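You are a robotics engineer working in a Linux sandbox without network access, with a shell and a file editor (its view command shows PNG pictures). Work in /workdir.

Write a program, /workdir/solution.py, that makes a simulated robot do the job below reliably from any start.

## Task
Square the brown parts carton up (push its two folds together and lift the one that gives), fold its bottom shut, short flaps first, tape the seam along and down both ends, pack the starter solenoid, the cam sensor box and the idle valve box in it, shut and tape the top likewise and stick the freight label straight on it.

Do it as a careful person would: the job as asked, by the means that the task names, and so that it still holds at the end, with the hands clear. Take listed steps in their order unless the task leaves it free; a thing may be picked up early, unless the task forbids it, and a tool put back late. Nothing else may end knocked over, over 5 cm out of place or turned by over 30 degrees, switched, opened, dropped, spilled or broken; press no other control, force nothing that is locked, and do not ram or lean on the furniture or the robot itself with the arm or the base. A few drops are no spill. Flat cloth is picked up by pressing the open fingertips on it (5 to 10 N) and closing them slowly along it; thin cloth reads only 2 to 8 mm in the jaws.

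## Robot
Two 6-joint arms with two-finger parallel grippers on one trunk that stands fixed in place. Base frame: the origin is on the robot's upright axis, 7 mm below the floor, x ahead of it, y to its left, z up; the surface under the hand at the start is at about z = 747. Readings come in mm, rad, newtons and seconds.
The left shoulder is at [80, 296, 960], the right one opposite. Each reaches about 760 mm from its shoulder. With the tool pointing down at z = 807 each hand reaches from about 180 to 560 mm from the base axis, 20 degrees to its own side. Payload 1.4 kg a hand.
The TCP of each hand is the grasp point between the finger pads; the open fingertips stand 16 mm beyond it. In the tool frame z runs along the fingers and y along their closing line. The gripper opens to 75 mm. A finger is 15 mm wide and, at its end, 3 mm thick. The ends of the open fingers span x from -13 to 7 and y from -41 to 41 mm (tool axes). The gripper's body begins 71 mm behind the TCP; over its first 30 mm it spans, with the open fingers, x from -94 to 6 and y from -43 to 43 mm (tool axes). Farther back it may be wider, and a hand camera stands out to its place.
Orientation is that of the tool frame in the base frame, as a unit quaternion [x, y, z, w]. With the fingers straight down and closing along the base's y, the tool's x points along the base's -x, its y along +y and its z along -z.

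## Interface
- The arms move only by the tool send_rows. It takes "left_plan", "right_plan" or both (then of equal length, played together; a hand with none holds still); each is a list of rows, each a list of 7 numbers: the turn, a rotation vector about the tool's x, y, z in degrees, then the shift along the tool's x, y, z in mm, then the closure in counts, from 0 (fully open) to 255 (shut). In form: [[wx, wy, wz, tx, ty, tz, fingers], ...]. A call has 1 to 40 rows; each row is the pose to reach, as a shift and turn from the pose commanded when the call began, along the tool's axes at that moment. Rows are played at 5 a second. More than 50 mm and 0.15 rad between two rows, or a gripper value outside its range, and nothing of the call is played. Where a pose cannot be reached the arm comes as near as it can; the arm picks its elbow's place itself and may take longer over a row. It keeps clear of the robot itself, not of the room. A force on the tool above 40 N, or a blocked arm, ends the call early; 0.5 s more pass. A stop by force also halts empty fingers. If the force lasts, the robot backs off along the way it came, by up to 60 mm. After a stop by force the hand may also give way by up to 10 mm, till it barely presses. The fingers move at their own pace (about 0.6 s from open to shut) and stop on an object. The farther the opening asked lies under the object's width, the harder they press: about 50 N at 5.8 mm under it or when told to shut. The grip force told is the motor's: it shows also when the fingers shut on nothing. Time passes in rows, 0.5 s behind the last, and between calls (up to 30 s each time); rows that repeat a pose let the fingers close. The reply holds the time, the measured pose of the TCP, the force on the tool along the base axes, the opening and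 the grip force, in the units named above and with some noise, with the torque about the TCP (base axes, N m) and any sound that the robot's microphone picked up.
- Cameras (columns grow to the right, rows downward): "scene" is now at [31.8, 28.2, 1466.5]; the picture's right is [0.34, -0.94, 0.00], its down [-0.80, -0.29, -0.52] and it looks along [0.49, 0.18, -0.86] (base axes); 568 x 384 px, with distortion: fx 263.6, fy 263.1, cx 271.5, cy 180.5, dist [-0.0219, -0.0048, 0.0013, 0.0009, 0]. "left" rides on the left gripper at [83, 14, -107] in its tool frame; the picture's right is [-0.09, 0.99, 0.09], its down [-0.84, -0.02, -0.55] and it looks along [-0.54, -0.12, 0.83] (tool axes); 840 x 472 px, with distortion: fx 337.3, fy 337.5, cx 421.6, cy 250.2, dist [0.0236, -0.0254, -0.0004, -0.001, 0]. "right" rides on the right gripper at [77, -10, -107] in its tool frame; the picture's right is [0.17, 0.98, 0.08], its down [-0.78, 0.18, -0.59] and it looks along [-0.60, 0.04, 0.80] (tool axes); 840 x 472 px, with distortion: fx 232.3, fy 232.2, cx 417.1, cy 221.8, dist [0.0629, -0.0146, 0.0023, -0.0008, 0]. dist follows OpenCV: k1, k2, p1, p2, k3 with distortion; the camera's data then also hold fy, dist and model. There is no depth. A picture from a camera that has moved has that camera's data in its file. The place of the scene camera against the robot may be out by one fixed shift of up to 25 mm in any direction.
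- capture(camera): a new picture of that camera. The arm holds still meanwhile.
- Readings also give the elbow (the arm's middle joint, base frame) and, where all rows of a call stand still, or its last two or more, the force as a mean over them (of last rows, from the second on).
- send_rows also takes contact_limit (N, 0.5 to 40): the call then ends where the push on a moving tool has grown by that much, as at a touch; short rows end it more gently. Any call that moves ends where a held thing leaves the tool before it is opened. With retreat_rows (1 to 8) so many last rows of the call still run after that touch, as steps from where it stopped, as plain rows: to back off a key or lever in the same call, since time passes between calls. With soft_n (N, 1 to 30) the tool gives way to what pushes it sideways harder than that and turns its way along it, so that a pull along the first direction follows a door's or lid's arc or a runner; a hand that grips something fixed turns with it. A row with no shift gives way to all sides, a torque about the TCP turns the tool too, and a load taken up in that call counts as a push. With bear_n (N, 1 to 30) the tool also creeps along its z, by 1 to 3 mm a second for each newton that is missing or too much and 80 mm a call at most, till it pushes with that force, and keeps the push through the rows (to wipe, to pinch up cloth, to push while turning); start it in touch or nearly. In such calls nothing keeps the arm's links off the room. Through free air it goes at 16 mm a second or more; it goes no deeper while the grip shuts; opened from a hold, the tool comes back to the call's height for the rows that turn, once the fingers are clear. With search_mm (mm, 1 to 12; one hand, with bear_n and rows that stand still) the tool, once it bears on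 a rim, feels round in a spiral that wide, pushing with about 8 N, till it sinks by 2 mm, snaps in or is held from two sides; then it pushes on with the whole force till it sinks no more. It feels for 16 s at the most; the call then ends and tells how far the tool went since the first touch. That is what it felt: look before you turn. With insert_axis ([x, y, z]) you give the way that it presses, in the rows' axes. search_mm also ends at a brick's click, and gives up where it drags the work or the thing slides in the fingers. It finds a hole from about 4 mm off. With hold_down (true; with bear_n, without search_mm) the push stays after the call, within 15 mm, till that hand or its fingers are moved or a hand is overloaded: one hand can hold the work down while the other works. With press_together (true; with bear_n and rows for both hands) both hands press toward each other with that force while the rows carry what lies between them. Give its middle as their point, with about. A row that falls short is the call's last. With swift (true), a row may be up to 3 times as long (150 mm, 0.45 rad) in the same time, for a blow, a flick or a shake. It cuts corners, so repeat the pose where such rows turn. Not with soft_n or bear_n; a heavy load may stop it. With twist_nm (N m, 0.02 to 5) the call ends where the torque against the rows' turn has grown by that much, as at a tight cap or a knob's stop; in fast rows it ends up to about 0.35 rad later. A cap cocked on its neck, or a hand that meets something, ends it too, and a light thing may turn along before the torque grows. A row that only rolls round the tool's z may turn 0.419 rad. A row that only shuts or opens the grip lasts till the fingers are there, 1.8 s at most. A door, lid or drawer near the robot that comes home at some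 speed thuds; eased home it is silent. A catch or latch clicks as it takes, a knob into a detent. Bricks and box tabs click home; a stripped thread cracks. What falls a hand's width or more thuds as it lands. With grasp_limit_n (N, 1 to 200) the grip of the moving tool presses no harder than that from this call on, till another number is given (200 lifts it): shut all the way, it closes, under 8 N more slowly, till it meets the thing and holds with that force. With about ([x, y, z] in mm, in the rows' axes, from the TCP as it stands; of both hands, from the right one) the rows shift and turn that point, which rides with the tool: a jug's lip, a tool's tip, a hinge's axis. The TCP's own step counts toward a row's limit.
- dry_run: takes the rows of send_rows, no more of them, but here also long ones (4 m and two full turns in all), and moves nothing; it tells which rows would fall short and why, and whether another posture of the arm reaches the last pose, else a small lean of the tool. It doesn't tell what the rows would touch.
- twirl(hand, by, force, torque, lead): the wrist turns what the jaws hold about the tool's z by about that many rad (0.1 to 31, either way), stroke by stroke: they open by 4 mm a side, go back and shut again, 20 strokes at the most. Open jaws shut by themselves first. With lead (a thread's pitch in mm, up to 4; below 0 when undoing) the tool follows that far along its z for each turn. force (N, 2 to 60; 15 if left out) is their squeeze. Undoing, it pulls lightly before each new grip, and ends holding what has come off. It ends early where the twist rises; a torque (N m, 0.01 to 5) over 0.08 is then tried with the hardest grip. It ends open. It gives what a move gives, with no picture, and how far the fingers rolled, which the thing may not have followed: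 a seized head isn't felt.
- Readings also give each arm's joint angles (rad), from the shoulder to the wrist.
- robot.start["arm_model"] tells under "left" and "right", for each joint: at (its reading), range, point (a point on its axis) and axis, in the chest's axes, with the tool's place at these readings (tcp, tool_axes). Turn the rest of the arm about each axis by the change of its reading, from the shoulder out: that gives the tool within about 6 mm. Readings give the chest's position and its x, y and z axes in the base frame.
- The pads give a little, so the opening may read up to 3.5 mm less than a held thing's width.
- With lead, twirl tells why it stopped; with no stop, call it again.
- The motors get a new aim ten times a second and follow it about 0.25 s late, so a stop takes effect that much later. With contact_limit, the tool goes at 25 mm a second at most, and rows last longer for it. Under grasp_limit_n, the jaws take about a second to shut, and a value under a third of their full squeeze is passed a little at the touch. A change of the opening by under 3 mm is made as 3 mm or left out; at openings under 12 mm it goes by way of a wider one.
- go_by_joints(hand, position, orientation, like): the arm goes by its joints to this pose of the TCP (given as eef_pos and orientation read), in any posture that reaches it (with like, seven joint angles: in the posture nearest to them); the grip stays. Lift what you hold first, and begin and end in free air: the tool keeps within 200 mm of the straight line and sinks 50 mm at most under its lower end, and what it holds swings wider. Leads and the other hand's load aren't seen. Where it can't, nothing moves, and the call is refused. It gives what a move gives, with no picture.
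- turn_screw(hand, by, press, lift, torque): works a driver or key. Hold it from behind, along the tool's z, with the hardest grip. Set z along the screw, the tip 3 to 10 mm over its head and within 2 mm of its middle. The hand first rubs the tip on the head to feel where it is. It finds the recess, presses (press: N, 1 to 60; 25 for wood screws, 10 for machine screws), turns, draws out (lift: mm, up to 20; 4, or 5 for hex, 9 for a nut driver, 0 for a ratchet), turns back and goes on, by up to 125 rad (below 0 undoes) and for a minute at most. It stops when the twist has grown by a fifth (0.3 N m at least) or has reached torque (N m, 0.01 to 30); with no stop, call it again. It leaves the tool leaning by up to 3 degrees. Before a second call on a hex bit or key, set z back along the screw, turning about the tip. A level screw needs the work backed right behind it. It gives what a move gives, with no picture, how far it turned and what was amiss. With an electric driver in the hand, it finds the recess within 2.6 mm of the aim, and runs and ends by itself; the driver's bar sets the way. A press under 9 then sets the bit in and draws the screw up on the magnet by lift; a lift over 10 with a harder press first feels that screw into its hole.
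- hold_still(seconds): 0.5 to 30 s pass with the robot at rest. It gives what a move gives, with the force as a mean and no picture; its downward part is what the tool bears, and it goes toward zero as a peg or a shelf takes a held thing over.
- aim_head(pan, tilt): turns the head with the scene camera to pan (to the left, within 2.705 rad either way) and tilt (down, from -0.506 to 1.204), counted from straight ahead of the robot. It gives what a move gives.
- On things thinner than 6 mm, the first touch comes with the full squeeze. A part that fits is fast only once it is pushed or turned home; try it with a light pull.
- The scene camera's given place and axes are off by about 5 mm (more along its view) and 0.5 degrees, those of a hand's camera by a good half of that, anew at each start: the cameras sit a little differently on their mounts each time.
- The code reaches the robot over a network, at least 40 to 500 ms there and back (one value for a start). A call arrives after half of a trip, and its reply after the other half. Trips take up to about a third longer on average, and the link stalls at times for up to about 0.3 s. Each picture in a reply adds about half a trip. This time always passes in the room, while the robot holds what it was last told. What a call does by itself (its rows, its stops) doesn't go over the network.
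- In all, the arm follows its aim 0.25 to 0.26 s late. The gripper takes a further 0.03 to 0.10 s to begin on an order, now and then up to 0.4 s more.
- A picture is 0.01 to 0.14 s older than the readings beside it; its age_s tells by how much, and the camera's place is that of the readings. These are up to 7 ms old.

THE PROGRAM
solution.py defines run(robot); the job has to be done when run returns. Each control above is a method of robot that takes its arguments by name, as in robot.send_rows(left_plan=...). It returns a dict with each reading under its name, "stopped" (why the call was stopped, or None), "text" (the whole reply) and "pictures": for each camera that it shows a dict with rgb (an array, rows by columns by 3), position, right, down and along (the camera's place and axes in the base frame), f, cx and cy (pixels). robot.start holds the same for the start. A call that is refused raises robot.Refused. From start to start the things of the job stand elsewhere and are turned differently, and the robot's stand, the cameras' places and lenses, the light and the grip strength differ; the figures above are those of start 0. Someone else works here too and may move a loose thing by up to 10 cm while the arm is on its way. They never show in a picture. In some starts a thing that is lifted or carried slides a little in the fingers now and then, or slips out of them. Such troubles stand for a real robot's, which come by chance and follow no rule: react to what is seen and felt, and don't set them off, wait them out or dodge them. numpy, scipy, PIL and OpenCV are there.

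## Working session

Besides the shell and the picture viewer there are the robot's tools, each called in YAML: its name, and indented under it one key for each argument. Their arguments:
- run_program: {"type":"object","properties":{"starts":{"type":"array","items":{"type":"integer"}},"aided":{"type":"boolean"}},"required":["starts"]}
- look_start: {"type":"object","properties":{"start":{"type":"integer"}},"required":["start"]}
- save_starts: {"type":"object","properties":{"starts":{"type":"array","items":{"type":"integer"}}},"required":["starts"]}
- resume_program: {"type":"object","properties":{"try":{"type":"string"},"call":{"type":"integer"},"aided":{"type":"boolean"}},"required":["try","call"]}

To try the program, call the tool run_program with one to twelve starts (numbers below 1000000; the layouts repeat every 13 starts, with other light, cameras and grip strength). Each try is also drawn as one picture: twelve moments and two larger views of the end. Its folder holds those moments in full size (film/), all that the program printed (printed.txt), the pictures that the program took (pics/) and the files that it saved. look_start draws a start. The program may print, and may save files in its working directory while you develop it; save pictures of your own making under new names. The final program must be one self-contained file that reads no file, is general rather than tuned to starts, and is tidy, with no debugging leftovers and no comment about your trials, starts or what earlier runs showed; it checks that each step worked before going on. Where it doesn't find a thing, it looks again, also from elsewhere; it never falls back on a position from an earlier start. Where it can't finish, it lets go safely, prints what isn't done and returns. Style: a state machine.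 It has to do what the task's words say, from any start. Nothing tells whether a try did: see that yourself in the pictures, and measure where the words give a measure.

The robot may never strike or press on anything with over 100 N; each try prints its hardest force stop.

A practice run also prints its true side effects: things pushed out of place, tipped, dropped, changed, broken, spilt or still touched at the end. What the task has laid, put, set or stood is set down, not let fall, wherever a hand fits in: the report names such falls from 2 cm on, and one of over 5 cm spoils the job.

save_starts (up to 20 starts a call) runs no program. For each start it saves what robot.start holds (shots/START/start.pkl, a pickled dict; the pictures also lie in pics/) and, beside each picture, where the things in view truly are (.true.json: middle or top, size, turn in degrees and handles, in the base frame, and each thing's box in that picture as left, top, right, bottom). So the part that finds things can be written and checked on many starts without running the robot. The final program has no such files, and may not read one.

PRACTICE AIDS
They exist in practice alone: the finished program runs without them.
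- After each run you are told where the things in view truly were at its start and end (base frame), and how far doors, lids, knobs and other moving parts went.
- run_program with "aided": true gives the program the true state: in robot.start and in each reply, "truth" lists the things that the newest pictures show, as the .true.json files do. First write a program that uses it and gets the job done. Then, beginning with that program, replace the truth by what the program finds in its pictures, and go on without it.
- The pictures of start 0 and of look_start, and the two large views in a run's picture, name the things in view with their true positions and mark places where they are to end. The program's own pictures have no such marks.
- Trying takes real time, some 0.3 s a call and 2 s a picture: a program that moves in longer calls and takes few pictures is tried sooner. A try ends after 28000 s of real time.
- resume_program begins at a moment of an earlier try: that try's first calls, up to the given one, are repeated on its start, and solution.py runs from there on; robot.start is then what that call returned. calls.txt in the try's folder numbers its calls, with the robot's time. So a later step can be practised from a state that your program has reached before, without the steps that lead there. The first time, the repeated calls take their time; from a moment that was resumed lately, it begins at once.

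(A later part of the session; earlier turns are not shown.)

```bash
cd /workdir; wc -l dev/*.py | tail -70; cat b; cat dev/lib0.py dev/vis0.py
```

```text
    97 dev/calib.py
    87 dev/clamp.py
    73 dev/devlib.py
    61 dev/dv.py
    33 dev/e1.py
    37 dev/e10.py
    18 dev/e11a.py
    14 dev/e12.py
    27 dev/e13.py
    24 dev/e14.py
    23 dev/e14b.py
    24 dev/e15.py
     5 dev/e16.py
    10 dev/e17.py
    17 dev/e18.py
    15 dev/e19.py
    45 dev/e2.py
     9 dev/e20.py
    13 dev/e21.py
    12 dev/e22.py
    18 dev/e23.py
    22 dev/e24.py
     3 dev/e25.py
    15 dev/e26.py
    20 dev/e27.py
    32 dev/e28.py
     5 dev/e29.py
    42 dev/e3.py
    19 dev/e30.py
    28 dev/e31.py
    11 dev/e32.py
     4 dev/e33.py
     4 dev/e34.py
    19 dev/e35.py
    17 dev/e36.py
    13 dev/e37.py
     9 dev/e38.py
     6 dev/e39.py
    20 dev/e4.py
    17 dev/e40.py
    12 dev/e41.py
    16 dev/e42.py
    12 dev/e43.py
    25 dev/e44.py
    18 dev/e45.py
    15 dev/e46.py
    25 dev/e5.py
     5 dev/e6.py
     7 dev/e7.py
    32 dev/e8.py
    22 dev/e9.py
    11 dev/faces.py
    25 dev/fake.py
    37 dev/fitcal.py
    20 dev/fitkin.py
   205 dev/gun.py
   221 dev/job.py
    50 dev/label.py
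   141 dev/lib0.py
    92 dev/model.py
    17 dev/mont.py
    25 dev/off.py
    74 dev/pack.py
    86 dev/plan.py
   199 dev/rig.py
   135 dev/see.py
   101 dev/top.py
    15 dev/tp.py
    53 dev/vis0.py
  2671 total
#!/bin/bash
cd /workdir; python3 dev/build.py "$@" && [ -n "$2" ] && python3 dev/fake.py
import math
import numpy as np
import cv2
from scipy.spatial.transform import Rotation as Rot

X, Y, UP = np.eye(3)
HANDS = ("left", "right")
SIDE = {"left": 1.0, "right": -1.0}
JOINT_LO = np.array([-2.58309, -1.53589, 0.03491, -1.53589, 0.03491, -2.05949])
JOINT_HI = np.array([3.01942, 2.05949, 3.05433, 1.53589, 3.10669, 2.05949])
SHOULDER_Z, UPPER, FORE, FORE_BEND = 960.0, 264.0, math.hypot(245, 60), math.atan2(60, 245)
WRIST, TOOL_Z, TOOL_X = 74.0, 166.3, 44.0


def vec(*a):
    return np.array(a, float)


def unit(v):
    v = np.asarray(v, float)
    return v / np.linalg.norm(v)


def sind(deg):
    return np.sin(np.radians(deg))


def cosd(deg):
    return np.cos(np.radians(deg))


def heading(v):
    return math.degrees(math.atan2(v[1], v[0]))


def wrap(deg, period=360.0):
    return (deg + period / 2) % period - period / 2


def pose(p, R=np.eye(3)):
    p = np.asarray(p, float)
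    T = np.zeros(np.broadcast_shapes(p.shape[:-1], R.shape[:-2]) + (4, 4))
    T[..., :3, :3], T[..., :3, 3], T[..., 3, 3] = R, p, 1
    return T


def frame(z, y):
    z = unit(z)
    y = np.asarray(y, float)
    y = unit(y - z * (y @ z))
    return np.column_stack([np.cross(y, z), y, z])


def rot(axis, deg):
    x, y, z = unit(axis)
    W = np.array([[0, -z, y], [z, 0, -x], [-y, x, 0]])
    deg = np.asarray(deg, float)[..., None, None]
    return np.eye(3) + sind(deg) * W + (1 - cosd(deg)) * (W @ W)


def turn(axis, deg):
    return pose(np.zeros(3), rot(axis, deg))


def inv(T):
    return pose(-T[:3, :3].T @ T[:3, 3], T[:3, :3].T)


def apply(T, p):
    return np.asarray(p, float) @ T[:3, :3].T + T[:3, 3]


def rotvec(R):
    return Rot.from_matrix(R).as_rotvec()


def blend(A, B, s):
    part = Rot.from_rotvec(s * rotvec(A[:3, :3].T @ B[:3, :3])).as_matrix()
    return pose(A[:3, 3] + s * (B[:3, 3] - A[:3, 3]), A[:3, :3] @ part)


def links(hand, q):
    """Shoulder, elbow, the two wrist points, the wrist's axis and the tool's pose, for one posture or many."""
    s, q = SIDE[hand], np.moveaxis(np.degrees(q), -1, 0)
    R = rot(UP, -s * q[0])
    shoulder = vec(60, 300 * s, SHOULDER_Z) + R @ vec(20, 0, 0)
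    elbow = shoulder + R @ rot(Y, q[1]) @ vec(0, 0, UPPER)
    pitch = elbow + R @ rot(Y, q[1] + q[2] - 90) @ vec(245, 0, 60)
    R = R @ rot(Y, q[1] + q[2] + q[3] - 180)
    wrist, axis = pitch + R @ vec(0, 0, -WRIST), R @ X
    R = R @ rot(X, s * (q[4] - 90)) @ rot(UP, s * q[5]) * vec(-1, 1, -1)
    return shoulder, elbow, pitch, wrist, axis, pose(wrist + R @ vec(TOOL_X, 0, TOOL_Z), R)


def fk(hand, q):
    return links(hand, q)[-1]


def ik(hand, T, offsets=0.0):
    """Joint readings for one tool pose or many, and how far (rad) they stay inside their ranges."""
    s, R = SIDE[hand], T[..., :3, :3]
    w = T[..., :3, 3] - R @ vec(TOOL_X, 0, TOOL_Z) - vec(60, 300 * s, SHOULDER_Z)
    azimuth = np.arctan2(w[..., 1], w[..., 0])
    R = rot(UP, -np.degrees(azimuth)) @ R
    pitch = np.arctan2(-R[..., 0, 2], -R[..., 2, 2])
    side = np.arcsin(np.clip(R[..., 1, 2], -1, 1))
    R = rot(X, -np.degrees(side)) @ rot(Y, -np.degrees(pitch)) @ R
    roll = np.arctan2(-R[..., 0, 1], R[..., 1, 1])
    r = np.hypot(w[..., 0], w[..., 1]) - 20 + WRIST * np.sin(pitch)
    h = w[..., 2] + WRIST * np.cos(pitch)
    d = np.hypot(r, h)
    bend = np.arccos(np.clip((d * d - UPPER ** 2 - FORE ** 2) / (2 * UPPER * FORE), -1, 1))
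    q2 = np.arctan2(r, h) - np.arctan2(FORE * np.sin(bend), UPPER + FORE * np.cos(bend))
    q3 = bend + FORE_BEND
    q = np.stack([-s * azimuth, q2, q3, pitch + np.pi - q2 - q3, np.pi / 2 + s * side, s * roll], -1) - offsets
    return q, np.minimum(np.minimum(q - JOINT_LO, JOINT_HI - q).min(-1), (UPPER + FORE - 4 - d) / 100)


def pose_of(reading, hand):
    return pose(reading[hand + "_eef_pos"], Rot.from_quat(reading[hand + "_orientation"]).as_matrix())


def joint_axes(hand, q):
    """A point on each joint's axis, the axes, and the tool's pose."""
    s = SIDE[hand]
    shoulder, elbow, pitch, wrist, swing, T = links(hand, q)
    across = vec(math.sin(s * q[0]), math.cos(q[0]), 0)
    points = np.array([vec(60, 300 * s, SHOULDER_Z), shoulder, elbow, pitch, wrist, wrist])
    return points, np.array([-s * UP, across, across, across, s * swing, -s * T[:3, 2]]), T


def torques(hand, q, force, at=None, moment=(0, 0, 0)):
    """Joint torques (N m) that put a force (N) on the point `at`, the TCP if none is given."""
    points, axes, T = joint_axes(hand, q)
    arm = (T[:3, 3] if at is None else at) - points
    return np.sum(axes * (np.cross(arm / 1000, force) + moment), 1)


def small_pose(x):
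    """A pose from a shift (mm) and a rotation vector (degrees)."""
    return pose(x[:3], cv2.Rodrigues(np.radians(x[3:6]))[0])
class View:
    """A picture with its lens and its place."""

    def __init__(self, pic):
        self.rgb = np.ascontiguousarray(pic["rgb"])
        self.K = np.array([[pic["f"], 0, pic["cx"]], [0, pic.get("fy", pic["f"]), pic["cy"]], [0, 0, 1.0]])
        self.dist = np.array(pic.get("dist", np.zeros(5)), float)
        u, _, vt = np.linalg.svd(np.column_stack([pic["right"], pic["down"], pic["along"]]))
        self.T = pose(pic["position"], u @ vt)
        self.h, self.w = self.rgb.shape[:2]
        r = np.linspace(0, 2.6, 131)
        slope = 1 + 3 * self.dist[0] * r ** 2 + 5 * self.dist[1] * r ** 4 + 7 * self.dist[4] * r ** 6
        self.reach = r[np.minimum.accumulate(slope) > 0.35][-1]

    def project(self, points, T=None):
        c = apply(inv(self.T if T is None else T), points)
        z = np.maximum(c[..., 2], 1e-3)
        x, y = c[..., 0] / z, c[..., 1] / z
        k1, k2, p1, p2, k3 = self.dist
        r2 = np.minimum(x * x + y * y, self.reach ** 2)
        g = 1 + r2 * (k1 + r2 * (k2 + r2 * k3))
        u = x * g + 2 * p1 * x * y + p2 * (r2 + 2 * x * x)
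        v = y * g + p1 * (r2 + 2 * y * y) + 2 * p2 * x * y
        out = np.stack([self.K[0, 0] * u + self.K[0, 2], self.K[1, 1] * v + self.K[1, 2]], -1)
        return np.where((x * x + y * y > self.reach ** 2)[..., None], -1e4, out)

    def rays(self, pixels):
        px = np.asarray(pixels, float)
        xy = cv2.undistortPoints(px.reshape(-1, 1, 2), self.K, self.dist).reshape(px.shape)
        return np.concatenate([xy, np.ones(px.shape[:-1] + (1,))], -1) @ self.T[:3, :3].T

    def on_level(self, pixels, z):
        d = self.rays(pixels)
        return self.T[:3, 3] + d * ((z - self.T[2, 3]) / d[..., 2:])

    def sample(self, points, image=None):
        px = self.project(points).astype(np.float32)
        return cv2.remap(self.rgb if image is None else image, px[..., 0], px[..., 1], cv2.INTER_LINEAR)


def refine(residuals, x, spread, rounds=6, prior=None, soft=1.0):
    """Robust Gauss-Newton; `spread` is how far each unknown is expected to lie from `prior`."""
    x, spread = np.array(x, float), np.asarray(spread, float)
    prior = np.zeros(len(x)) if prior is None else np.array(prior, float)
    for _ in range(rounds):
        r = residuals(x)
        J = np.column_stack([(residuals(x + 1e-3 * e) - r) / 1e-3 for e in np.diag(spread)])
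        w = 1 / (1 + (r / max(soft, 1.5 * np.median(np.abs(r)))) ** 2)
        step = np.linalg.solve(J.T @ (J * w[:, None]) + np.eye(len(x)), J.T @ (w * r) + (x - prior) / spread)
        x -= step * spread
        if np.abs(step).max() < 2e-3:
            break
    return x
```

```bash
cd /workdir; cat dev/rig.py dev/calib.py
```

```text
class Failed(Exception):
    """A step of the job cannot be finished."""


OPEN, SHUT = 0, 255
STIFFNESS = vec(80, 80, 80, 10, 10, 10)
PARK = vec(-1.15, 0.2, 1.5, 1.35, 1.57, -0.6)


def closure(width):
    return 255 * (1 - min(max(width, 0.0), 75.0) / 75.0)


def apart(A, B):
    """How far two poses lie apart in mm, a turn counting as its arc at a third of a metre."""
    return max(np.linalg.norm(A[:3, 3] - B[:3, 3]), 330 * np.linalg.norm(rotvec(A[:3, :3].T @ B[:3, :3])))


def tip_at(point, R, tip=(0, 0, 16)):
    """The tool pose that puts a point of the tool, by default the fingertips, at `point`."""
    return pose(point - R @ np.asarray(tip, float), R)


def pushing(T, force, at=None):
    arm = np.zeros(3) if at is None else (at - T[:3, 3]) / 1000
    return T, np.r_[force, np.cross(arm, force)]


class Arm:
    """One arm: its calibration (joint offsets, base and camera mount) and its last command."""

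    def __init__(self, hand, start):
        self.hand = hand
        self.error = np.zeros(18)
        self.command = pose_of(start, hand)
        self.mount = inv(self.command) @ View(start["pictures"][hand]).T
        self.grip = OPEN
        self.load = np.zeros(6)
        self.lead = np.zeros(6)
        self.take()

    def take(self, balls=np.zeros((0, 4)), weight=0.0, middle=np.zeros(3)):
        """Notes what the hand holds: balls round it, its weight and its centre of mass, in the tool's axes."""
        self.held, self.weight, self.middle = balls, weight, middle

    def lead_for(self, q, load=np.zeros(6)):
        """How far the soft joints' command has to lead for the hand to bear what it holds and to exert `load`."""
        torque = (torques(self.hand, q, load[:3], moment=load[3:])
                  + torques(self.hand, q, self.weight * UP, apply(fk(self.hand, q), self.middle)))
        return np.clip(q + torque / STIFFNESS, JOINT_LO, JOINT_HI) - q

    def base(self, error):
        foot = pose([60, 300 * SIDE[self.hand], SHOULDER_Z - 40])
        return foot @ small_pose(error[6:12]) @ inv(foot)

    def tool(self, q, error=None):
        error = self.error if error is None else error
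        return self.base(error) @ fk(self.hand, q + np.radians(error[:6]))

    def camera(self, q, error=None):
        error = self.error if error is None else error
        return self.tool(q, error) @ self.mount @ small_pose(error[12:])

    def joints(self, T):
        return ik(self.hand, inv(self.base(self.error)) @ T, np.radians(self.error[:6]))

    def aim(self):
        return self.tool(ik(self.hand, self.command)[0] - self.lead)


class Rig:
    """Moves both arms in calibrated coordinates and takes calibrated pictures."""

    def __init__(self, robot):
        self.robot = robot
        self.reading = robot.start
        self.arms = {h: Arm(h, robot.start) for h in HANDS}
        self.scene_error = np.zeros(6)
        self.table = 742.0
        self.room = {}
        self.heard = []

    def joints(self, hand):
        return ik(hand, pose_of(self.reading, hand))[0]

    def tool(self, hand):
        return self.arms[hand].tool(self.joints(hand))

    def aim(self, hand):
        return self.arms[hand].aim()

    def force(self, hand):
        return np.array(self.reading.get(hand + "_mean force", self.reading[hand + "_ft_force"]), float)

    def opening(self, hand):
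        return self.reading[hand + "_opening"]

    def margin(self, hand, T):
        return self.arms[hand].joints(T)[1]

    def raw_view(self, camera):
        return View(self.robot.capture(camera=camera)["pictures"][camera])

    def scene_pose(self, T, error):
        return pose(T[:3, 3] + error[:3], small_pose(error)[:3, :3] @ T[:3, :3])

    def look(self, camera="scene"):
        view = self.raw_view(camera)
        if camera == "scene":
            view.T = self.scene_pose(view.T, self.scene_error)
        else:
            arm = self.arms[camera]
            view.T = arm.camera(ik(camera, view.T @ inv(arm.mount))[0])
        return view

    def in_short_rows(self, paths):
        rows = [{h: ik(h, self.arms[h].command)[0] for h in paths}]
        for goal in zip(*paths.values()):
            last, goal = rows[-1], dict(zip(paths, goal))
            length = max(apart(fk(h, last[h]), fk(h, goal[h])) for h in paths)
            count = 1 if length < 47 else math.ceil(length / 35)
            rows += [{h: last[h] + (goal[h] - last[h]) * k / count for h in paths} for k in range(1, count + 1)]
        return {h: [row[h] for row in rows[1:]] for h in paths}

    def play(self, paths, grips=None, **options):
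        """Plays lists of joint readings, one a row; returns why the robot stopped, if it did."""
        for hand, grip in (grips or {}).items():
            self.arms[hand].grip = grip
        paths, self.heard = self.in_short_rows(paths), []
        count = len(next(iter(paths.values())))
        size = math.ceil(count / math.ceil(count / 40))
        for first in range(0, count, size):
            plans = {}
            for hand, path in paths.items():
                arm = self.arms[hand]
                steps = [inv(arm.command) @ fk(hand, q) for q in path[first:first + size]]
                plans[hand + "_plan"] = [
                    [*np.degrees(rotvec(D[:3, :3])).tolist(), *D[:3, 3].tolist(), float(arm.grip)] for D in steps]
            self.reading = self.robot.send_rows(**plans, **options)
            self.heard += [sound for line in self.reading["text"].splitlines() if line.startswith("heard:")
                           for sound in line[6:].replace(",", " ").split()]
            stopped = self.reading["stopped"] or "out of reach" in self.reading["text"] and "out of reach"
            for hand, path in paths.items():
                arm = self.arms[hand]
                arm.command = fk(hand, path[first:first + size][-1])
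                if stopped:
                    arm.command = pose_of(self.reading, hand)
                    arm.load, arm.lead = np.zeros(6), arm.lead_for(self.joints(hand))
            if stopped:
                return stopped
        return None

    def move(self, speed=150.0, rest=1, grips=None, options=None, **ways):
        """Straight lines through each hand's tool poses, in step. A pose may come with the push to exert there."""
        ways = {h: [k if isinstance(k, tuple) else (k, np.zeros(6)) for k in (w if isinstance(w, list) else [w])]
                for h, w in ways.items()}
        last = {h: (self.aim(h), self.arms[h].load) for h in ways}
        paths, leads = {h: [] for h in ways}, {}
        for k in range(max(map(len, ways.values()))):
            goal = {h: w[min(k, len(w) - 1)] for h, w in ways.items()}
            length = max(apart(last[h][0], goal[h][0]) + 6 * np.linalg.norm((goal[h][1] - last[h][1])[:3])
                         + 30 * np.linalg.norm((goal[h][1] - last[h][1])[3:]) for h in ways)
            count = max(1, math.ceil(length / (speed / 5)))
            for h in ways:
                for s in np.arange(1, count + 1) / count:
                    T, load = blend(last[h][0], goal[h][0], s), (1 - s) * last[h][1] + s * goal[h][1]
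                    q, margin = self.arms[h].joints(T)
                    if margin < -0.03:
                        raise Failed(f"the {h} hand cannot reach {np.round(T[:3, 3])} {np.round(q, 2)}")
                    leads[h] = self.arms[h].lead_for(q, load)
                    paths[h].append(q + leads[h])
            last = goal
        for h in ways:
            self.arms[h].load, self.arms[h].lead = last[h][1], leads[h]
        return self.play({h: p + p[-1:] * rest for h, p in paths.items()}, grips, **(options or {}))

    def swing(self, rest=1, grips=None, step=44.0, **goals):
        """Joint-space moves through the joint readings or tool poses given for each hand."""
        paths = {}
        for hand, way in goals.items():
            arm = self.arms[hand]
            last, paths[hand] = ik(hand, arm.command)[0], []
            for goal in [way] if isinstance(way, np.ndarray) else way:
                if goal.ndim == 2:
                    goal, margin = arm.joints(goal)
                    if margin < -0.03:
                        raise Failed(f"a pose is out of the {hand} hand's reach")
                arm.load, arm.lead = np.zeros(6), arm.lead_for(goal)
                goal = goal + arm.lead
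                probe = [fk(hand, q) for q in np.linspace(last, goal, 13)]
                rate = max(apart(a, b) for a, b in zip(probe, probe[1:]))
                paths[hand] += list(np.linspace(last, goal, max(1, math.ceil(12 * rate / step)) + 1)[1:])
                last = goal
        count = max(map(len, paths.values())) + rest
        return self.play({h: p + p[-1:] * (count - len(p)) for h, p in paths.items()}, grips)

    def grip(self, rows=4, options=None, **grips):
        paths = {h: [ik(h, self.arms[h].command)[0]] * rows for h in grips}
        return self.play(paths, grips, **(options or {}))
SURVEY = np.array([[-0.4, 0.0, 1.7, 1.3, 1.3, -1.2], [0.6, 0.3, 1.9, 0.8, 2.3, -1.6], [0.5, 0.2, 1.8, 0.9, 1.4, -1.0],
                   [0.3, 0.5, 1.1, 1.2, 1.4, -0.9], [0.1, 0.1, 1.9, 0.5, 1.7, 0.0], [0.3, 0.65, 1.1, 1.4, 2.0, 1.1],
                   [0.0, 0.85, 1.1, 1.4, 0.9, 1.2], [0.5, -0.3, 2.1, 0.8, 1.8, 1.6], [-0.4, 0.5, 1.75, 0.6, 0.9, 1.6],
                   [-0.4, 0.35, 1.95, 1.0, 0.8, 1.0]])
ARM_SPREAD = np.r_[2, 2, 2, 4, 3, 5, 10, 10, 6, 0.7, 0.7, 0.2, 3, 3, 3, 0.4, 0.4, 0.4]
SCENE_SPREAD = np.r_[14, 14, 14, 0.6, 0.6, 0.6, 12]


def level_grid(x0, x1, y0, y1, z, step):
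    """Points of a level plane, laid out like a map seen from the robot."""
    x, y = np.meshgrid(np.arange(x1, x0, -step), np.arange(y1, y0, -step), indexing="ij")
    return np.dstack([x, y, np.full(x.shape, z)]).astype(float)


def bench_texture(view, grid):
    grey = np.log(cv2.cvtColor(view.rgb, cv2.COLOR_RGB2GRAY).astype(np.float32) + 10)
    top = view.sample(grid, np.dstack([grey, np.ones_like(grey)]))
    band = cv2.GaussianBlur(top[..., 0], (0, 0), 1.0) - cv2.GaussianBlur(top[..., 0], (0, 0), 5.0)
    return np.clip(band, -0.1, 0.1), cv2.erode((top[..., 1] > 0.99).astype(np.uint8), np.ones((9, 9))) > 0


def patch_matches(view, texture, bare, grid, reach, least):
    """Where patches of the bench, as a hand camera sees them, lie in the scene camera's map."""
    half, step = 12, grid[0, 0, 0] - grid[1, 0, 0]
    seen, valid = bench_texture(view, grid)
    padded = cv2.copyMakeBorder(texture, reach, reach, reach, reach, cv2.BORDER_CONSTANT)
    pairs = []
    for i in range(half, grid.shape[0] - half, half):
        for j in range(half, grid.shape[1] - half, half):
            if unit(grid[i, j] - view.T[:3, 3])[2] > -0.4 or not valid[i - half:i + half, j - half:j + half].all():
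                continue
            m = cv2.matchTemplate(padded[i - half:i + half + 2 * reach, j - half:j + half + 2 * reach],
                                  seen[i - half:i + half, j - half:j + half], cv2.TM_CCOEFF_NORMED)
            _, best, _, (b, a) = cv2.minMaxLoc(m)
            row, col = i + a - reach, j + b - reach
            if best < least or not (0 < a < 2 * reach and 0 < b < 2 * reach):
                continue
            if 0 <= row < bare.shape[0] and 0 <= col < bare.shape[1] and bare[row, col]:
                da = 0.5 * (m[a - 1, b] - m[a + 1, b]) / (m[a - 1, b] - 2 * best + m[a + 1, b] - 1e-9)
                db = 0.5 * (m[a, b - 1] - m[a, b + 1]) / (m[a, b - 1] - 2 * best + m[a, b + 1] - 1e-9)
                pairs.append((grid[row, col] - step * vec(da, db, 0), grid[i, j]))
    return np.array(pairs).reshape(-1, 2, 3)


def register(view, texture, bare, grid):
    """Places a hand camera on the bench's pattern; gives the matched bench points and their pixels."""
    for reach, least, tolerance in ((35, 0.5, 5.0), (6, 0.65, 2.0), (3, 0.7, 1.3)):
        pairs = patch_matches(view, texture, bare, grid, reach, least)
        if len(pairs) < 15:
            return None
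        _, good = cv2.findHomography(pairs[:, 1, :2], pairs[:, 0, :2], cv2.RANSAC, tolerance, maxIters=5000)
        if good is None or good.sum() < 15:
            return None
        pairs = pairs[good.ravel() > 0]
        points, pixels, T = pairs[:, 0], view.project(pairs[:, 1]), view.T
        x = refine(lambda x: (view.project(points, T @ small_pose(x)) - pixels).ravel(),
                   np.zeros(6), [30, 30, 30, 8, 8, 8])
        view.T = T @ small_pose(x)
    keep = np.linspace(0, len(points) - 1, min(len(points), 60)).astype(int)
    return (points[keep], pixels[keep]) if len(points) >= 25 else None


def calibrate(rig):
    """Fits both arms, the scene camera and the bench's height to one another. Gives each arm's misfits in pixels."""
    scene = rig.raw_view("scene")
    grid = level_grid(160, 860, -700, 560, rig.table, 2.0)
    texture, bare = bench_texture(scene, grid)
    tint = np.log(cv2.GaussianBlur(scene.sample(grid), (0, 0), 3).astype(np.float32) + 8)
    tint = tint[..., 0] - tint[..., 2]
    bare &= cv2.erode((np.abs(tint - np.median(tint[bare])) < 0.25).astype(np.uint8), np.ones((17, 17))) > 0
    shots = []
    for hand, arm in rig.arms.items():
        for q in SURVEY:
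            rig.swing(rest=4, **{hand: q})
            view = rig.raw_view(hand)
            joints = ik(hand, view.T @ inv(arm.mount))[0]
            found = register(view, texture, bare, grid)
            if found:
                shots.append((hand, joints, view, found[0] - scene.T[:3, 3], found[1]))
        rig.swing(rest=0, **{hand: PARK})

    def misfits(x):
        eye, turn = scene.T[:3, 3] + x[:3], small_pose(x)[:3, :3]
        for hand, joints, view, rays, pixels in shots:
            rays = rays @ turn.T
            points = eye + rays * ((rig.table + x[6] - eye[2]) / rays[:, 2:])
            error = x[7:25] if hand == "left" else x[25:]
            yield (view.project(points, rig.arms[hand].camera(joints, error)) - pixels).ravel()

    if not shots:
        return {h: [] for h in HANDS}
    x = refine(lambda x: 0.4 * np.concatenate(list(misfits(x))), np.zeros(43),
               np.r_[SCENE_SPREAD, ARM_SPREAD, ARM_SPREAD], rounds=10, soft=0.4)
    left = [float(np.sqrt(np.mean(m ** 2))) for m in misfits(x)]
    rig.scene_error, rig.table = x[:6], rig.table + x[6]
    rig.arms["left"].error, rig.arms["right"].error = x[7:25], x[25:]
    return {h: [m for m, shot in zip(left, shots) if shot[0] == h] for h in HANDS}
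```

```bash
cd /workdir; cat dev/model.py dev/plan.py dev/see.py
```

```text
FINGER_BALLS = np.array([[-1, 1, 12, 4], [2, 2, 2, 5], [-10, 2, 2, 5], [-20, 3, -8, 5], [0, 4, -14, 7], [-16, 5, -20, 7],
                         [-32, 5, -22, 6], [-2, 8, -35, 9], [-25, 8, -37, 10], [-48, 8, -39, 9], [-5, 12, -54, 12],
                         [-35, 12, -55, 12], [-62, 12, -56, 12], [-88, 12, -59, 10]], float)
BODY_BALLS = np.array([[x, y, -76, 17] for x in (-10, -44, -78) for y in (-35, 0, 35)]
                      + [[-44, 0, z, 30] for z in (-105, -140, -175)]
                      + [[x, 0, -126, 9] for x in (0, 20, 40, 60)] + [[86, 0, -122, 24]], float)
LENGTH, WIDTH, HEIGHT, FLAP, CARD = 230.0, 160.0, 101.0, 80.0, 3.5


def hand_balls(width):
    """Balls (x, y, z, radius in the tool's axes) that fill out a hand opened to `width`."""
    finger = FINGER_BALLS + [0, width / 2, 0, 0]
    return np.vstack([finger, finger * [1, -1, 1, 1], BODY_BALLS])


def moved(T, balls):
    centres = balls[:, :3] @ np.swapaxes(T[..., :3, :3], -1, -2) + T[..., None, :3, 3]
    return np.concatenate([centres, np.broadcast_to(balls[:, 3:], centres.shape[:-1] + (1,))], -1)


def arm_balls(arm, q, tool_balls):
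    """Balls round an arm and its hand, in the base frame, for one posture or many."""
    shoulder, elbow, pitch, wrist, axis, T = links(arm.hand, q + np.radians(arm.error[:6]))
    centres = [elbow + s * (pitch - elbow) for s in np.linspace(0, 1, 6)]
    centres += [(shoulder + elbow) / 2, wrist + 62 * axis]
    base = arm.base(arm.error)
    centres = apply(base, np.stack(centres, -2))
    radii = np.broadcast_to(vec(60, 65, 58, 50, 42, 42, 48, 40)[:, None], centres.shape[:-1] + (1,))
    return np.concatenate([np.concatenate([centres, radii], -1), moved(base @ T, tool_balls)], -2)


def box_gap(balls, boxes):
    """The least distance between each set of balls and a list of boxes (pose, size)."""
    gap = np.full(balls.shape[:-2], 1e3)
    for T, size in boxes:
        d = np.abs(apply(inv(T), balls[..., :3])) - np.asarray(size) / 2
        d = np.sqrt((np.maximum(d, 0) ** 2).sum(-1)) + np.minimum(d.max(-1), 0)
        gap = np.minimum(gap, (d - balls[..., 3]).min(-1))
    return gap


def ball_gap(balls, others):
    a, b = balls[..., :3], others[..., :3]
    squares = (a * a).sum(-1)[..., None] + (b * b).sum(-1)[..., None, :] - 2 * a @ np.swapaxes(b, -1, -2)
    return (np.sqrt(np.maximum(squares, 0)) - balls[..., 3:] - others[..., None, :, 3]).min((-1, -2))


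def wall(K, side, square=90.0):
    """A wall's middle, x pointing out of it. Sides 0 to 3: right end, back, left end, front."""
    across = WIDTH / 2 * vec(cosd(square), sind(square), 0)
    place = (LENGTH / 2 * X, across + 2 * Y, -LENGTH / 2 * X, -across - 2 * Y)[side]
    return K @ pose(place, rot(UP, 90 * side + (0 if side % 2 else square - 90)))


def hinge(K, side, end=1, square=90.0):
    """A flap's hinge: x points out of the wall, z along the unfolded flap."""
    return wall(K, side, square) @ turn(X, 90 - 90 * end) @ pose([0, 0, HEIGHT / 2 - (0 if side % 2 else CARD)])


def carton_boxes(K, upper=(0, 0, 0, 0), lower=(0, 0, 0, 0), square=90.0):
    """The walls and flaps of the carton about its middle K (x along the seam), the flaps folded by those angles."""
    boxes = [(wall(K, side, square), (CARD, (WIDTH, LENGTH)[side % 2], HEIGHT)) for side in range(4)]
    return boxes + [(hinge(K, side, end, square) @ turn(Y, -angles[side]) @ pose([0, 0, FLAP / 2]),
                     (CARD, (WIDTH, LENGTH)[side % 2] - 6, FLAP))
                    for end, angles in ((1, upper), (-1, lower)) for side in range(4) if angles[side] is not None]


def lying(table, x, y, yaw, square):
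    """The middle of a carton that lies on its front wall, whose middle is at x, y, the bottom toward the robot."""
    return (pose([x, y, table + CARD / 2], rot(UP, yaw) @ rot(X, 90))
            @ pose([WIDTH / 2 * cosd(square), WIDTH / 2 * sind(square) + 2, 0]))


class Carton:
    """The carton's middle K, the angle between its walls, and how far its bottom and top flaps are folded."""

    def __init__(self, K, square=90.0, bottom=(0, 0, 0, 0), top=(0, 0, 0, 0)):
        self.K, self.square, self.bottom, self.top = K, square, np.array(bottom, float), np.array(top, float)

    def boxes(self, K=None):
        return carton_boxes(self.K if K is None else K, self.bottom, self.top, self.square)

    def shifted(self, x, y, yaw):
        return pose(self.K[:3, 3] + [x, y, 0], rot(UP, yaw) @ self.K[:3, :3])

    def flaps(self, end):
        return self.bottom if end > 0 else self.top

    def folded(self, end, side, angle):
        other = Carton(self.K, self.square, self.bottom, self.top)
        other.flaps(end)[side] = angle
        return other
OTHER = {"left": "right", "right": "left"}


def fixtures(table):
    """The bench, and the robot's own shelf and mast, as boxes."""
    return {"bench": [(pose([600, 0, table - 100]), (1200, 2400, 200))],
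            "robot": [(pose([-50, 0, 800]), (400, 1000, 204)), (pose([-20, 0, 1200]), (140, 140, 700))]}


def tool_balls(arm, width=None):
    return np.vstack([hand_balls(75 * (1 - arm.grip / 255) if width is None else width), arm.held])


def clearance(rig, hand, q, skip=(), width=None):
    """How far the arm, at each of the postures q, stays from the room and from the other arm."""
    arm, other = rig.arms[hand], rig.arms[OTHER[hand]]
    balls = arm_balls(arm, q, tool_balls(arm, width))
    gap = box_gap(balls, [box for name, boxes in rig.room.items() if name not in skip for box in boxes])
    if "arm" in skip:
        return gap
    return np.minimum(gap, ball_gap(balls, arm_balls(other, rig.joints(other.hand), tool_balls(other))))


def leeway(rig, hand, ways, skip=(), width=None):
    """For each way (a series of tool poses) the least room to spare: mm of clearance, or 0.01 rad in a joint."""
    q, margin = rig.arms[hand].joints(ways)
    spare = 100 * margin.min(-1)
    good = np.flatnonzero(spare > 0)
    for part in np.array_split(good, 1 + len(good) * q.shape[1] // 1500):
        if len(part):
            spare[part] = np.minimum(spare[part], clearance(rig, hand, q[part], skip, width).min(-1))
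    return spare


def handiest(rig, ways, width, room, complaint, liking=0.0, hands=HANDS, skip=("carton", "arm")):
    """The hand and the way that leave most room, no way counting for more than its own `room`."""
    spare = np.array([np.minimum(leeway(rig, hand, ways, skip, width), room) for hand in hands])
    if spare.max() <= 0:
        raise Failed(complaint)
    hand, way = np.unravel_index(np.argmax(np.where(spare > 0, spare + liking, -1e9)), spare.shape); log('handiest', hands[hand], round(spare[hand, way]), ways[way][0, :3, 2])
    return hands[hand], ways[way]


def route(rig, hand, goal, skip, width):
    """Postures that lead the arm to `goal` clear of the room: straight if it can, else by one or two detours."""
    start = rig.joints(hand)
    ends = clearance(rig, hand, np.array([start, goal]), skip, width)
    share = np.linspace(0, 1, 25)[:, None]

    def spare(way):
        q = np.concatenate([a + share * (b - a) for a, b in zip([start] + way, way)])
        wanted = np.minimum(ends[0] - 3 + 25 * np.abs(q - start).max(1), ends[1] - 3 + 25 * np.abs(q - goal).max(1))
        return (clearance(rig, hand, q, skip, width) - np.minimum(wanted, 22)).min()

    best, chance = (spare([goal]), [goal]), np.random.default_rng(0)
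    for k in range(1200):
        if best[0] >= 0:
            break
        spread = min(0.12 + k / 400, 0.9)
        stops = [start + s * (goal - start) for s in ((0.5,), (0.1, 0.9))[k % 2]]
        way = [np.clip(q + spread * (chance.normal(size=6) * 0.7 - vec(0, 1, 0, 0, 0, 0)), JOINT_LO + 0.2,
                       JOINT_HI - 0.2) for q in stops] + [goal]
        best = max(best, (spare(way), way), key=lambda found: found[0])
    if best[0] < -8:
        raise Failed(f"the {hand} arm finds no clear way")
    return best[1]


def travel(rig, hand, goal, grip=None, skip=(), rest=1):
    """Takes a hand through free air to a tool pose or a posture."""
    arm = rig.arms[hand]
    if goal.ndim == 2:
        goal, margin = arm.joints(goal)
        if margin < -0.03:
            raise Failed(f"a pose is out of the {hand} hand's reach")
    grip = arm.grip if grip is None else grip
    way = route(rig, hand, goal, skip, 75 * (1 - grip / 255))
    return rig.swing(rest=rest, grips={hand: grip}, **{hand: way})


def attitudes(direction, spread, step=12.0, rolls=20):
    """Tool attitudes, at every roll, whose fingers point within `spread` degrees of a direction."""
    R = frame(direction, np.cross(direction, [0.31, 0.17, 0.9]) + 1e-3 * Y)
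    leans = [rot(rot(UP, a) @ X, lean) for lean in np.arange(0, spread + 1e-6, step)
             for a in np.linspace(0, 360, max(1, round(360 * sind(lean) / step)), endpoint=False)]
    return (R @ np.array(leans)[:, None] @ rot(UP, np.arange(0, 360, rolls))).reshape(-1, 3, 3)
CORNERS = np.array([[x, y, z] for x in (-0.5, 0.5) for y in (-0.5, 0.5) for z in (-0.5, 0.5)])
EDGE_POINTS = np.array([[a + s * (b - a), a + (s + 0.02) * (b - a)] for i, a in enumerate(CORNERS) for b in CORNERS[:i]
                        if np.abs(a - b).sum() == 1 for s in np.linspace(0.06, 0.92, 9)])


def chroma(rgb):
    """Colour without brightness: the logarithms of red over green and of green over blue."""
    logs = np.log(np.asarray(rgb, np.float32) + 6)
    return logs[..., :2] - logs[..., 1:]


def likeness(view, colour, ground):
    """A map that is 1 where the picture has that chroma and falls to 0 at the chroma of the ground."""
    d = chroma(cv2.GaussianBlur(view.rgb.astype(np.float32), (0, 0), 0.7)) - ground
    axis = (colour - ground) / np.sum((colour - ground) ** 2)
    along, aside = d @ axis, d @ vec(-axis[1], axis[0])
    return (np.clip(along, 0, 1) * np.clip(2 - 2.5 * np.abs(aside), 0, 1)).astype(np.float32)


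def silhouette(view, hulls, scale=1):
    mask = np.zeros((scale * view.h, scale * view.w), np.uint8)
    for points in hulls:
        px = view.project(points.reshape(-1, 3))
        px = px[px[:, 0] > -9e3]
        if len(px) > 2:
            cv2.fillConvexPoly(mask, cv2.convexHull(np.round(scale * (px + 0.5) - 0.5).astype(np.int32)), 1)
    return mask


def pick(image, px, border=0):
    px = px.astype(np.float32)
    return cv2.remap(image, px[..., 0], px[..., 1], cv2.INTER_LINEAR, borderValue=border)


def box_edges(boxes):
    return [apply(T, EDGE_POINTS * size) for T, size in boxes]


def outline_matches(view, likely, solids, reach):
    """For the edge points on the solids' outline: their numbers, normals and the nearest step in the map."""
    px = view.project(np.concatenate(solids))
    run = px[:, 1] - px[:, 0]
    length = np.linalg.norm(run, axis=1)
    px, normal = px[:, 0], run[:, ::-1] * [1, -1] / (length[:, None] + 1e-9)
    sides = pick(silhouette(view, solids, 3).astype(np.float32),
                 3 * (px[:, None] + normal[:, None] * [[-0.7], [0.7]] + 0.5) - 0.5, np.nan)
    normal *= np.sign(sides[:, :1] - sides[:, 1:])
    on = np.flatnonzero((np.abs(sides[:, 0] - sides[:, 1]) > 0.9) & (length > 0.08))
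    if not len(on):
        return on, normal[on], px[on], 0
    steps = np.arange(-reach - 3, reach + 3.1, 0.25)
    profile = pick(likely, px[on, None] + normal[on, None] * steps[:, None], np.nan)
    seen = ~np.isnan(profile).any(1)
    taps = np.linspace(-3, 3, 25)
    taps = -taps * np.exp(-taps ** 2 / 3)
    fall = np.lib.stride_tricks.sliding_window_view(np.nan_to_num(profile), 25, 1) @ taps / taps[:12].sum()
    best = np.argmax(fall * (1 - 0.3 * (steps[12:-12] / reach) ** 2), 1)
    good = seen & (fall.max(1) > 0.25) & (best > 0) & (best < fall.shape[1] - 1)
    return on[good], normal[on[good]], (px[on] + normal[on] * steps[12:-12][best, None])[good], int(seen.sum())


def fit_outline(maps, shape, x, spread, reaches=(12, 7, 4, 2.5)):
    """Fits shape(x), a list of convex solids, to maps of (view, likeness). Also gives the share of it that fits."""
    prior, share = np.array(x, float), 0.0
    for reach in reaches:
        found = [outline_matches(view, likely, shape(x), reach) for view, likely in maps]

        def residuals(x):
            points = np.concatenate(shape(x))[:, 0]
            return np.concatenate([((view.project(points[on]) - target) * normal).sum(1)
                                   for (view, _), (on, normal, target, _) in zip(maps, found)])

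        if sum(len(f[0]) for f in found) < 8:
            return prior, 0.0
        x = refine(residuals, x, spread, 4, prior, reach / 4)
        share = np.sum(np.abs(residuals(x)) < 1.2) / sum(f[3] for f in found)
    return x, share


def best_rectangle(score, grid, size, yaws, rim):
    """The place and yaw at which a rectangle is fullest of `score` against a rim round it."""
    step = grid[0, 0, 0] - grid[1, 0, 0]
    n = int((math.hypot(*size) / 2 + 1.5 * rim) / step)
    offsets = -step * np.dstack([*np.mgrid[-n:n + 1, -n:n + 1], np.zeros((2 * n + 1, 2 * n + 1))])
    best = (-1e9,)
    for yaw in yaws:
        out = (np.abs(offsets @ rot(UP, yaw))[..., :2] - np.asarray(size) / 2).max(-1)
        inner, outer = out < 0, (out >= 0) & (out < rim)
        fit = cv2.filter2D(score, -1, inner / inner.sum() - outer / outer.sum(), borderType=cv2.BORDER_CONSTANT)
        _, value, _, (col, row) = cv2.minMaxLoc(fit)
        best = max(best, (value, *grid[row, col, :2], yaw))
    return best[0], vec(*best[1:])


def find_flat_carton(view, table):
    """The flat carton's place (x, y, yaw of its front wall), how well it fits, and the chroma of card and bench."""
    grid = level_grid(190, 740, -560, 260, table + 6, 4.0)
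    colours = chroma(cv2.GaussianBlur(view.sample(grid), (0, 0), 1))
    tint = colours.sum(-1)
    _, (x, y, yaw) = best_rectangle(np.clip(tint - np.percentile(tint, 20), 0, 0.5), grid,
                                    (LENGTH + WIDTH, HEIGHT + 2 * FLAP), range(-150, -30, 3), 20)
    out = (np.abs((grid - vec(x, y, 0)) @ rot(UP, yaw))[..., :2] - [(LENGTH + WIDTH) / 2, HEIGHT / 2 + FLAP]).max(-1)
    card, bench = np.median(colours[out < -15], 0), np.median(colours[(out > 10) & (out < 60)], 0)
    start = vec(x - WIDTH / 2 * cosd(yaw), y - WIDTH / 2 * sind(yaw), yaw)
    place, share = fit_outline([(view, likeness(view, card, bench))],
                               lambda p: box_edges(carton_boxes(lying(table, *p, 2), square=2)), start, (20, 20, 5))
    return place, share, card, bench


def hidden_by_arms(rig, view):
    """The pixels that the arms may cover."""
    mask, eye = np.zeros((view.h, view.w), np.uint8), view.T[:3, 3]
    ring = np.column_stack([cosd(np.arange(0, 360, 30)), sind(np.arange(0, 360, 30)), np.zeros(12)])
    for hand, arm in rig.arms.items():
        balls = [b for b in arm_balls(arm, rig.joints(hand), tool_balls(arm)) if np.linalg.norm(b[:3] - eye) > b[3] + 45]
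        mask |= silhouette(view, [b[:3] + (b[3] + 9) * ring @ frame(b[:3] - eye, view.T[:3, 1]).T for b in balls])
    return mask > 0


def card_map(rig, view, tints):
    return view, np.where(hidden_by_arms(rig, view), np.nan, likeness(view, *tints)).astype(np.float32)


def fit_carton(maps, carton, loose=25.0, square=0.0, bottom=0.0, top=0.0):
    """The carton where the maps show it on the bench; the numbers say how far each of its measures may be off."""
    spread = np.r_[loose, loose, loose / 3, square, np.broadcast_to(bottom, 4), np.broadcast_to(top, 4)]
    free = spread > 0

    def changed(x):
        d = np.zeros(12)
        d[free] = x
        return Carton(carton.shifted(*d[:3]), carton.square + d[3], carton.bottom + d[4:8], carton.top + d[8:])

    x, share = fit_outline(maps, lambda x: box_edges(changed(x).boxes()), np.zeros(free.sum()), spread[free])
    return changed(x), share
```

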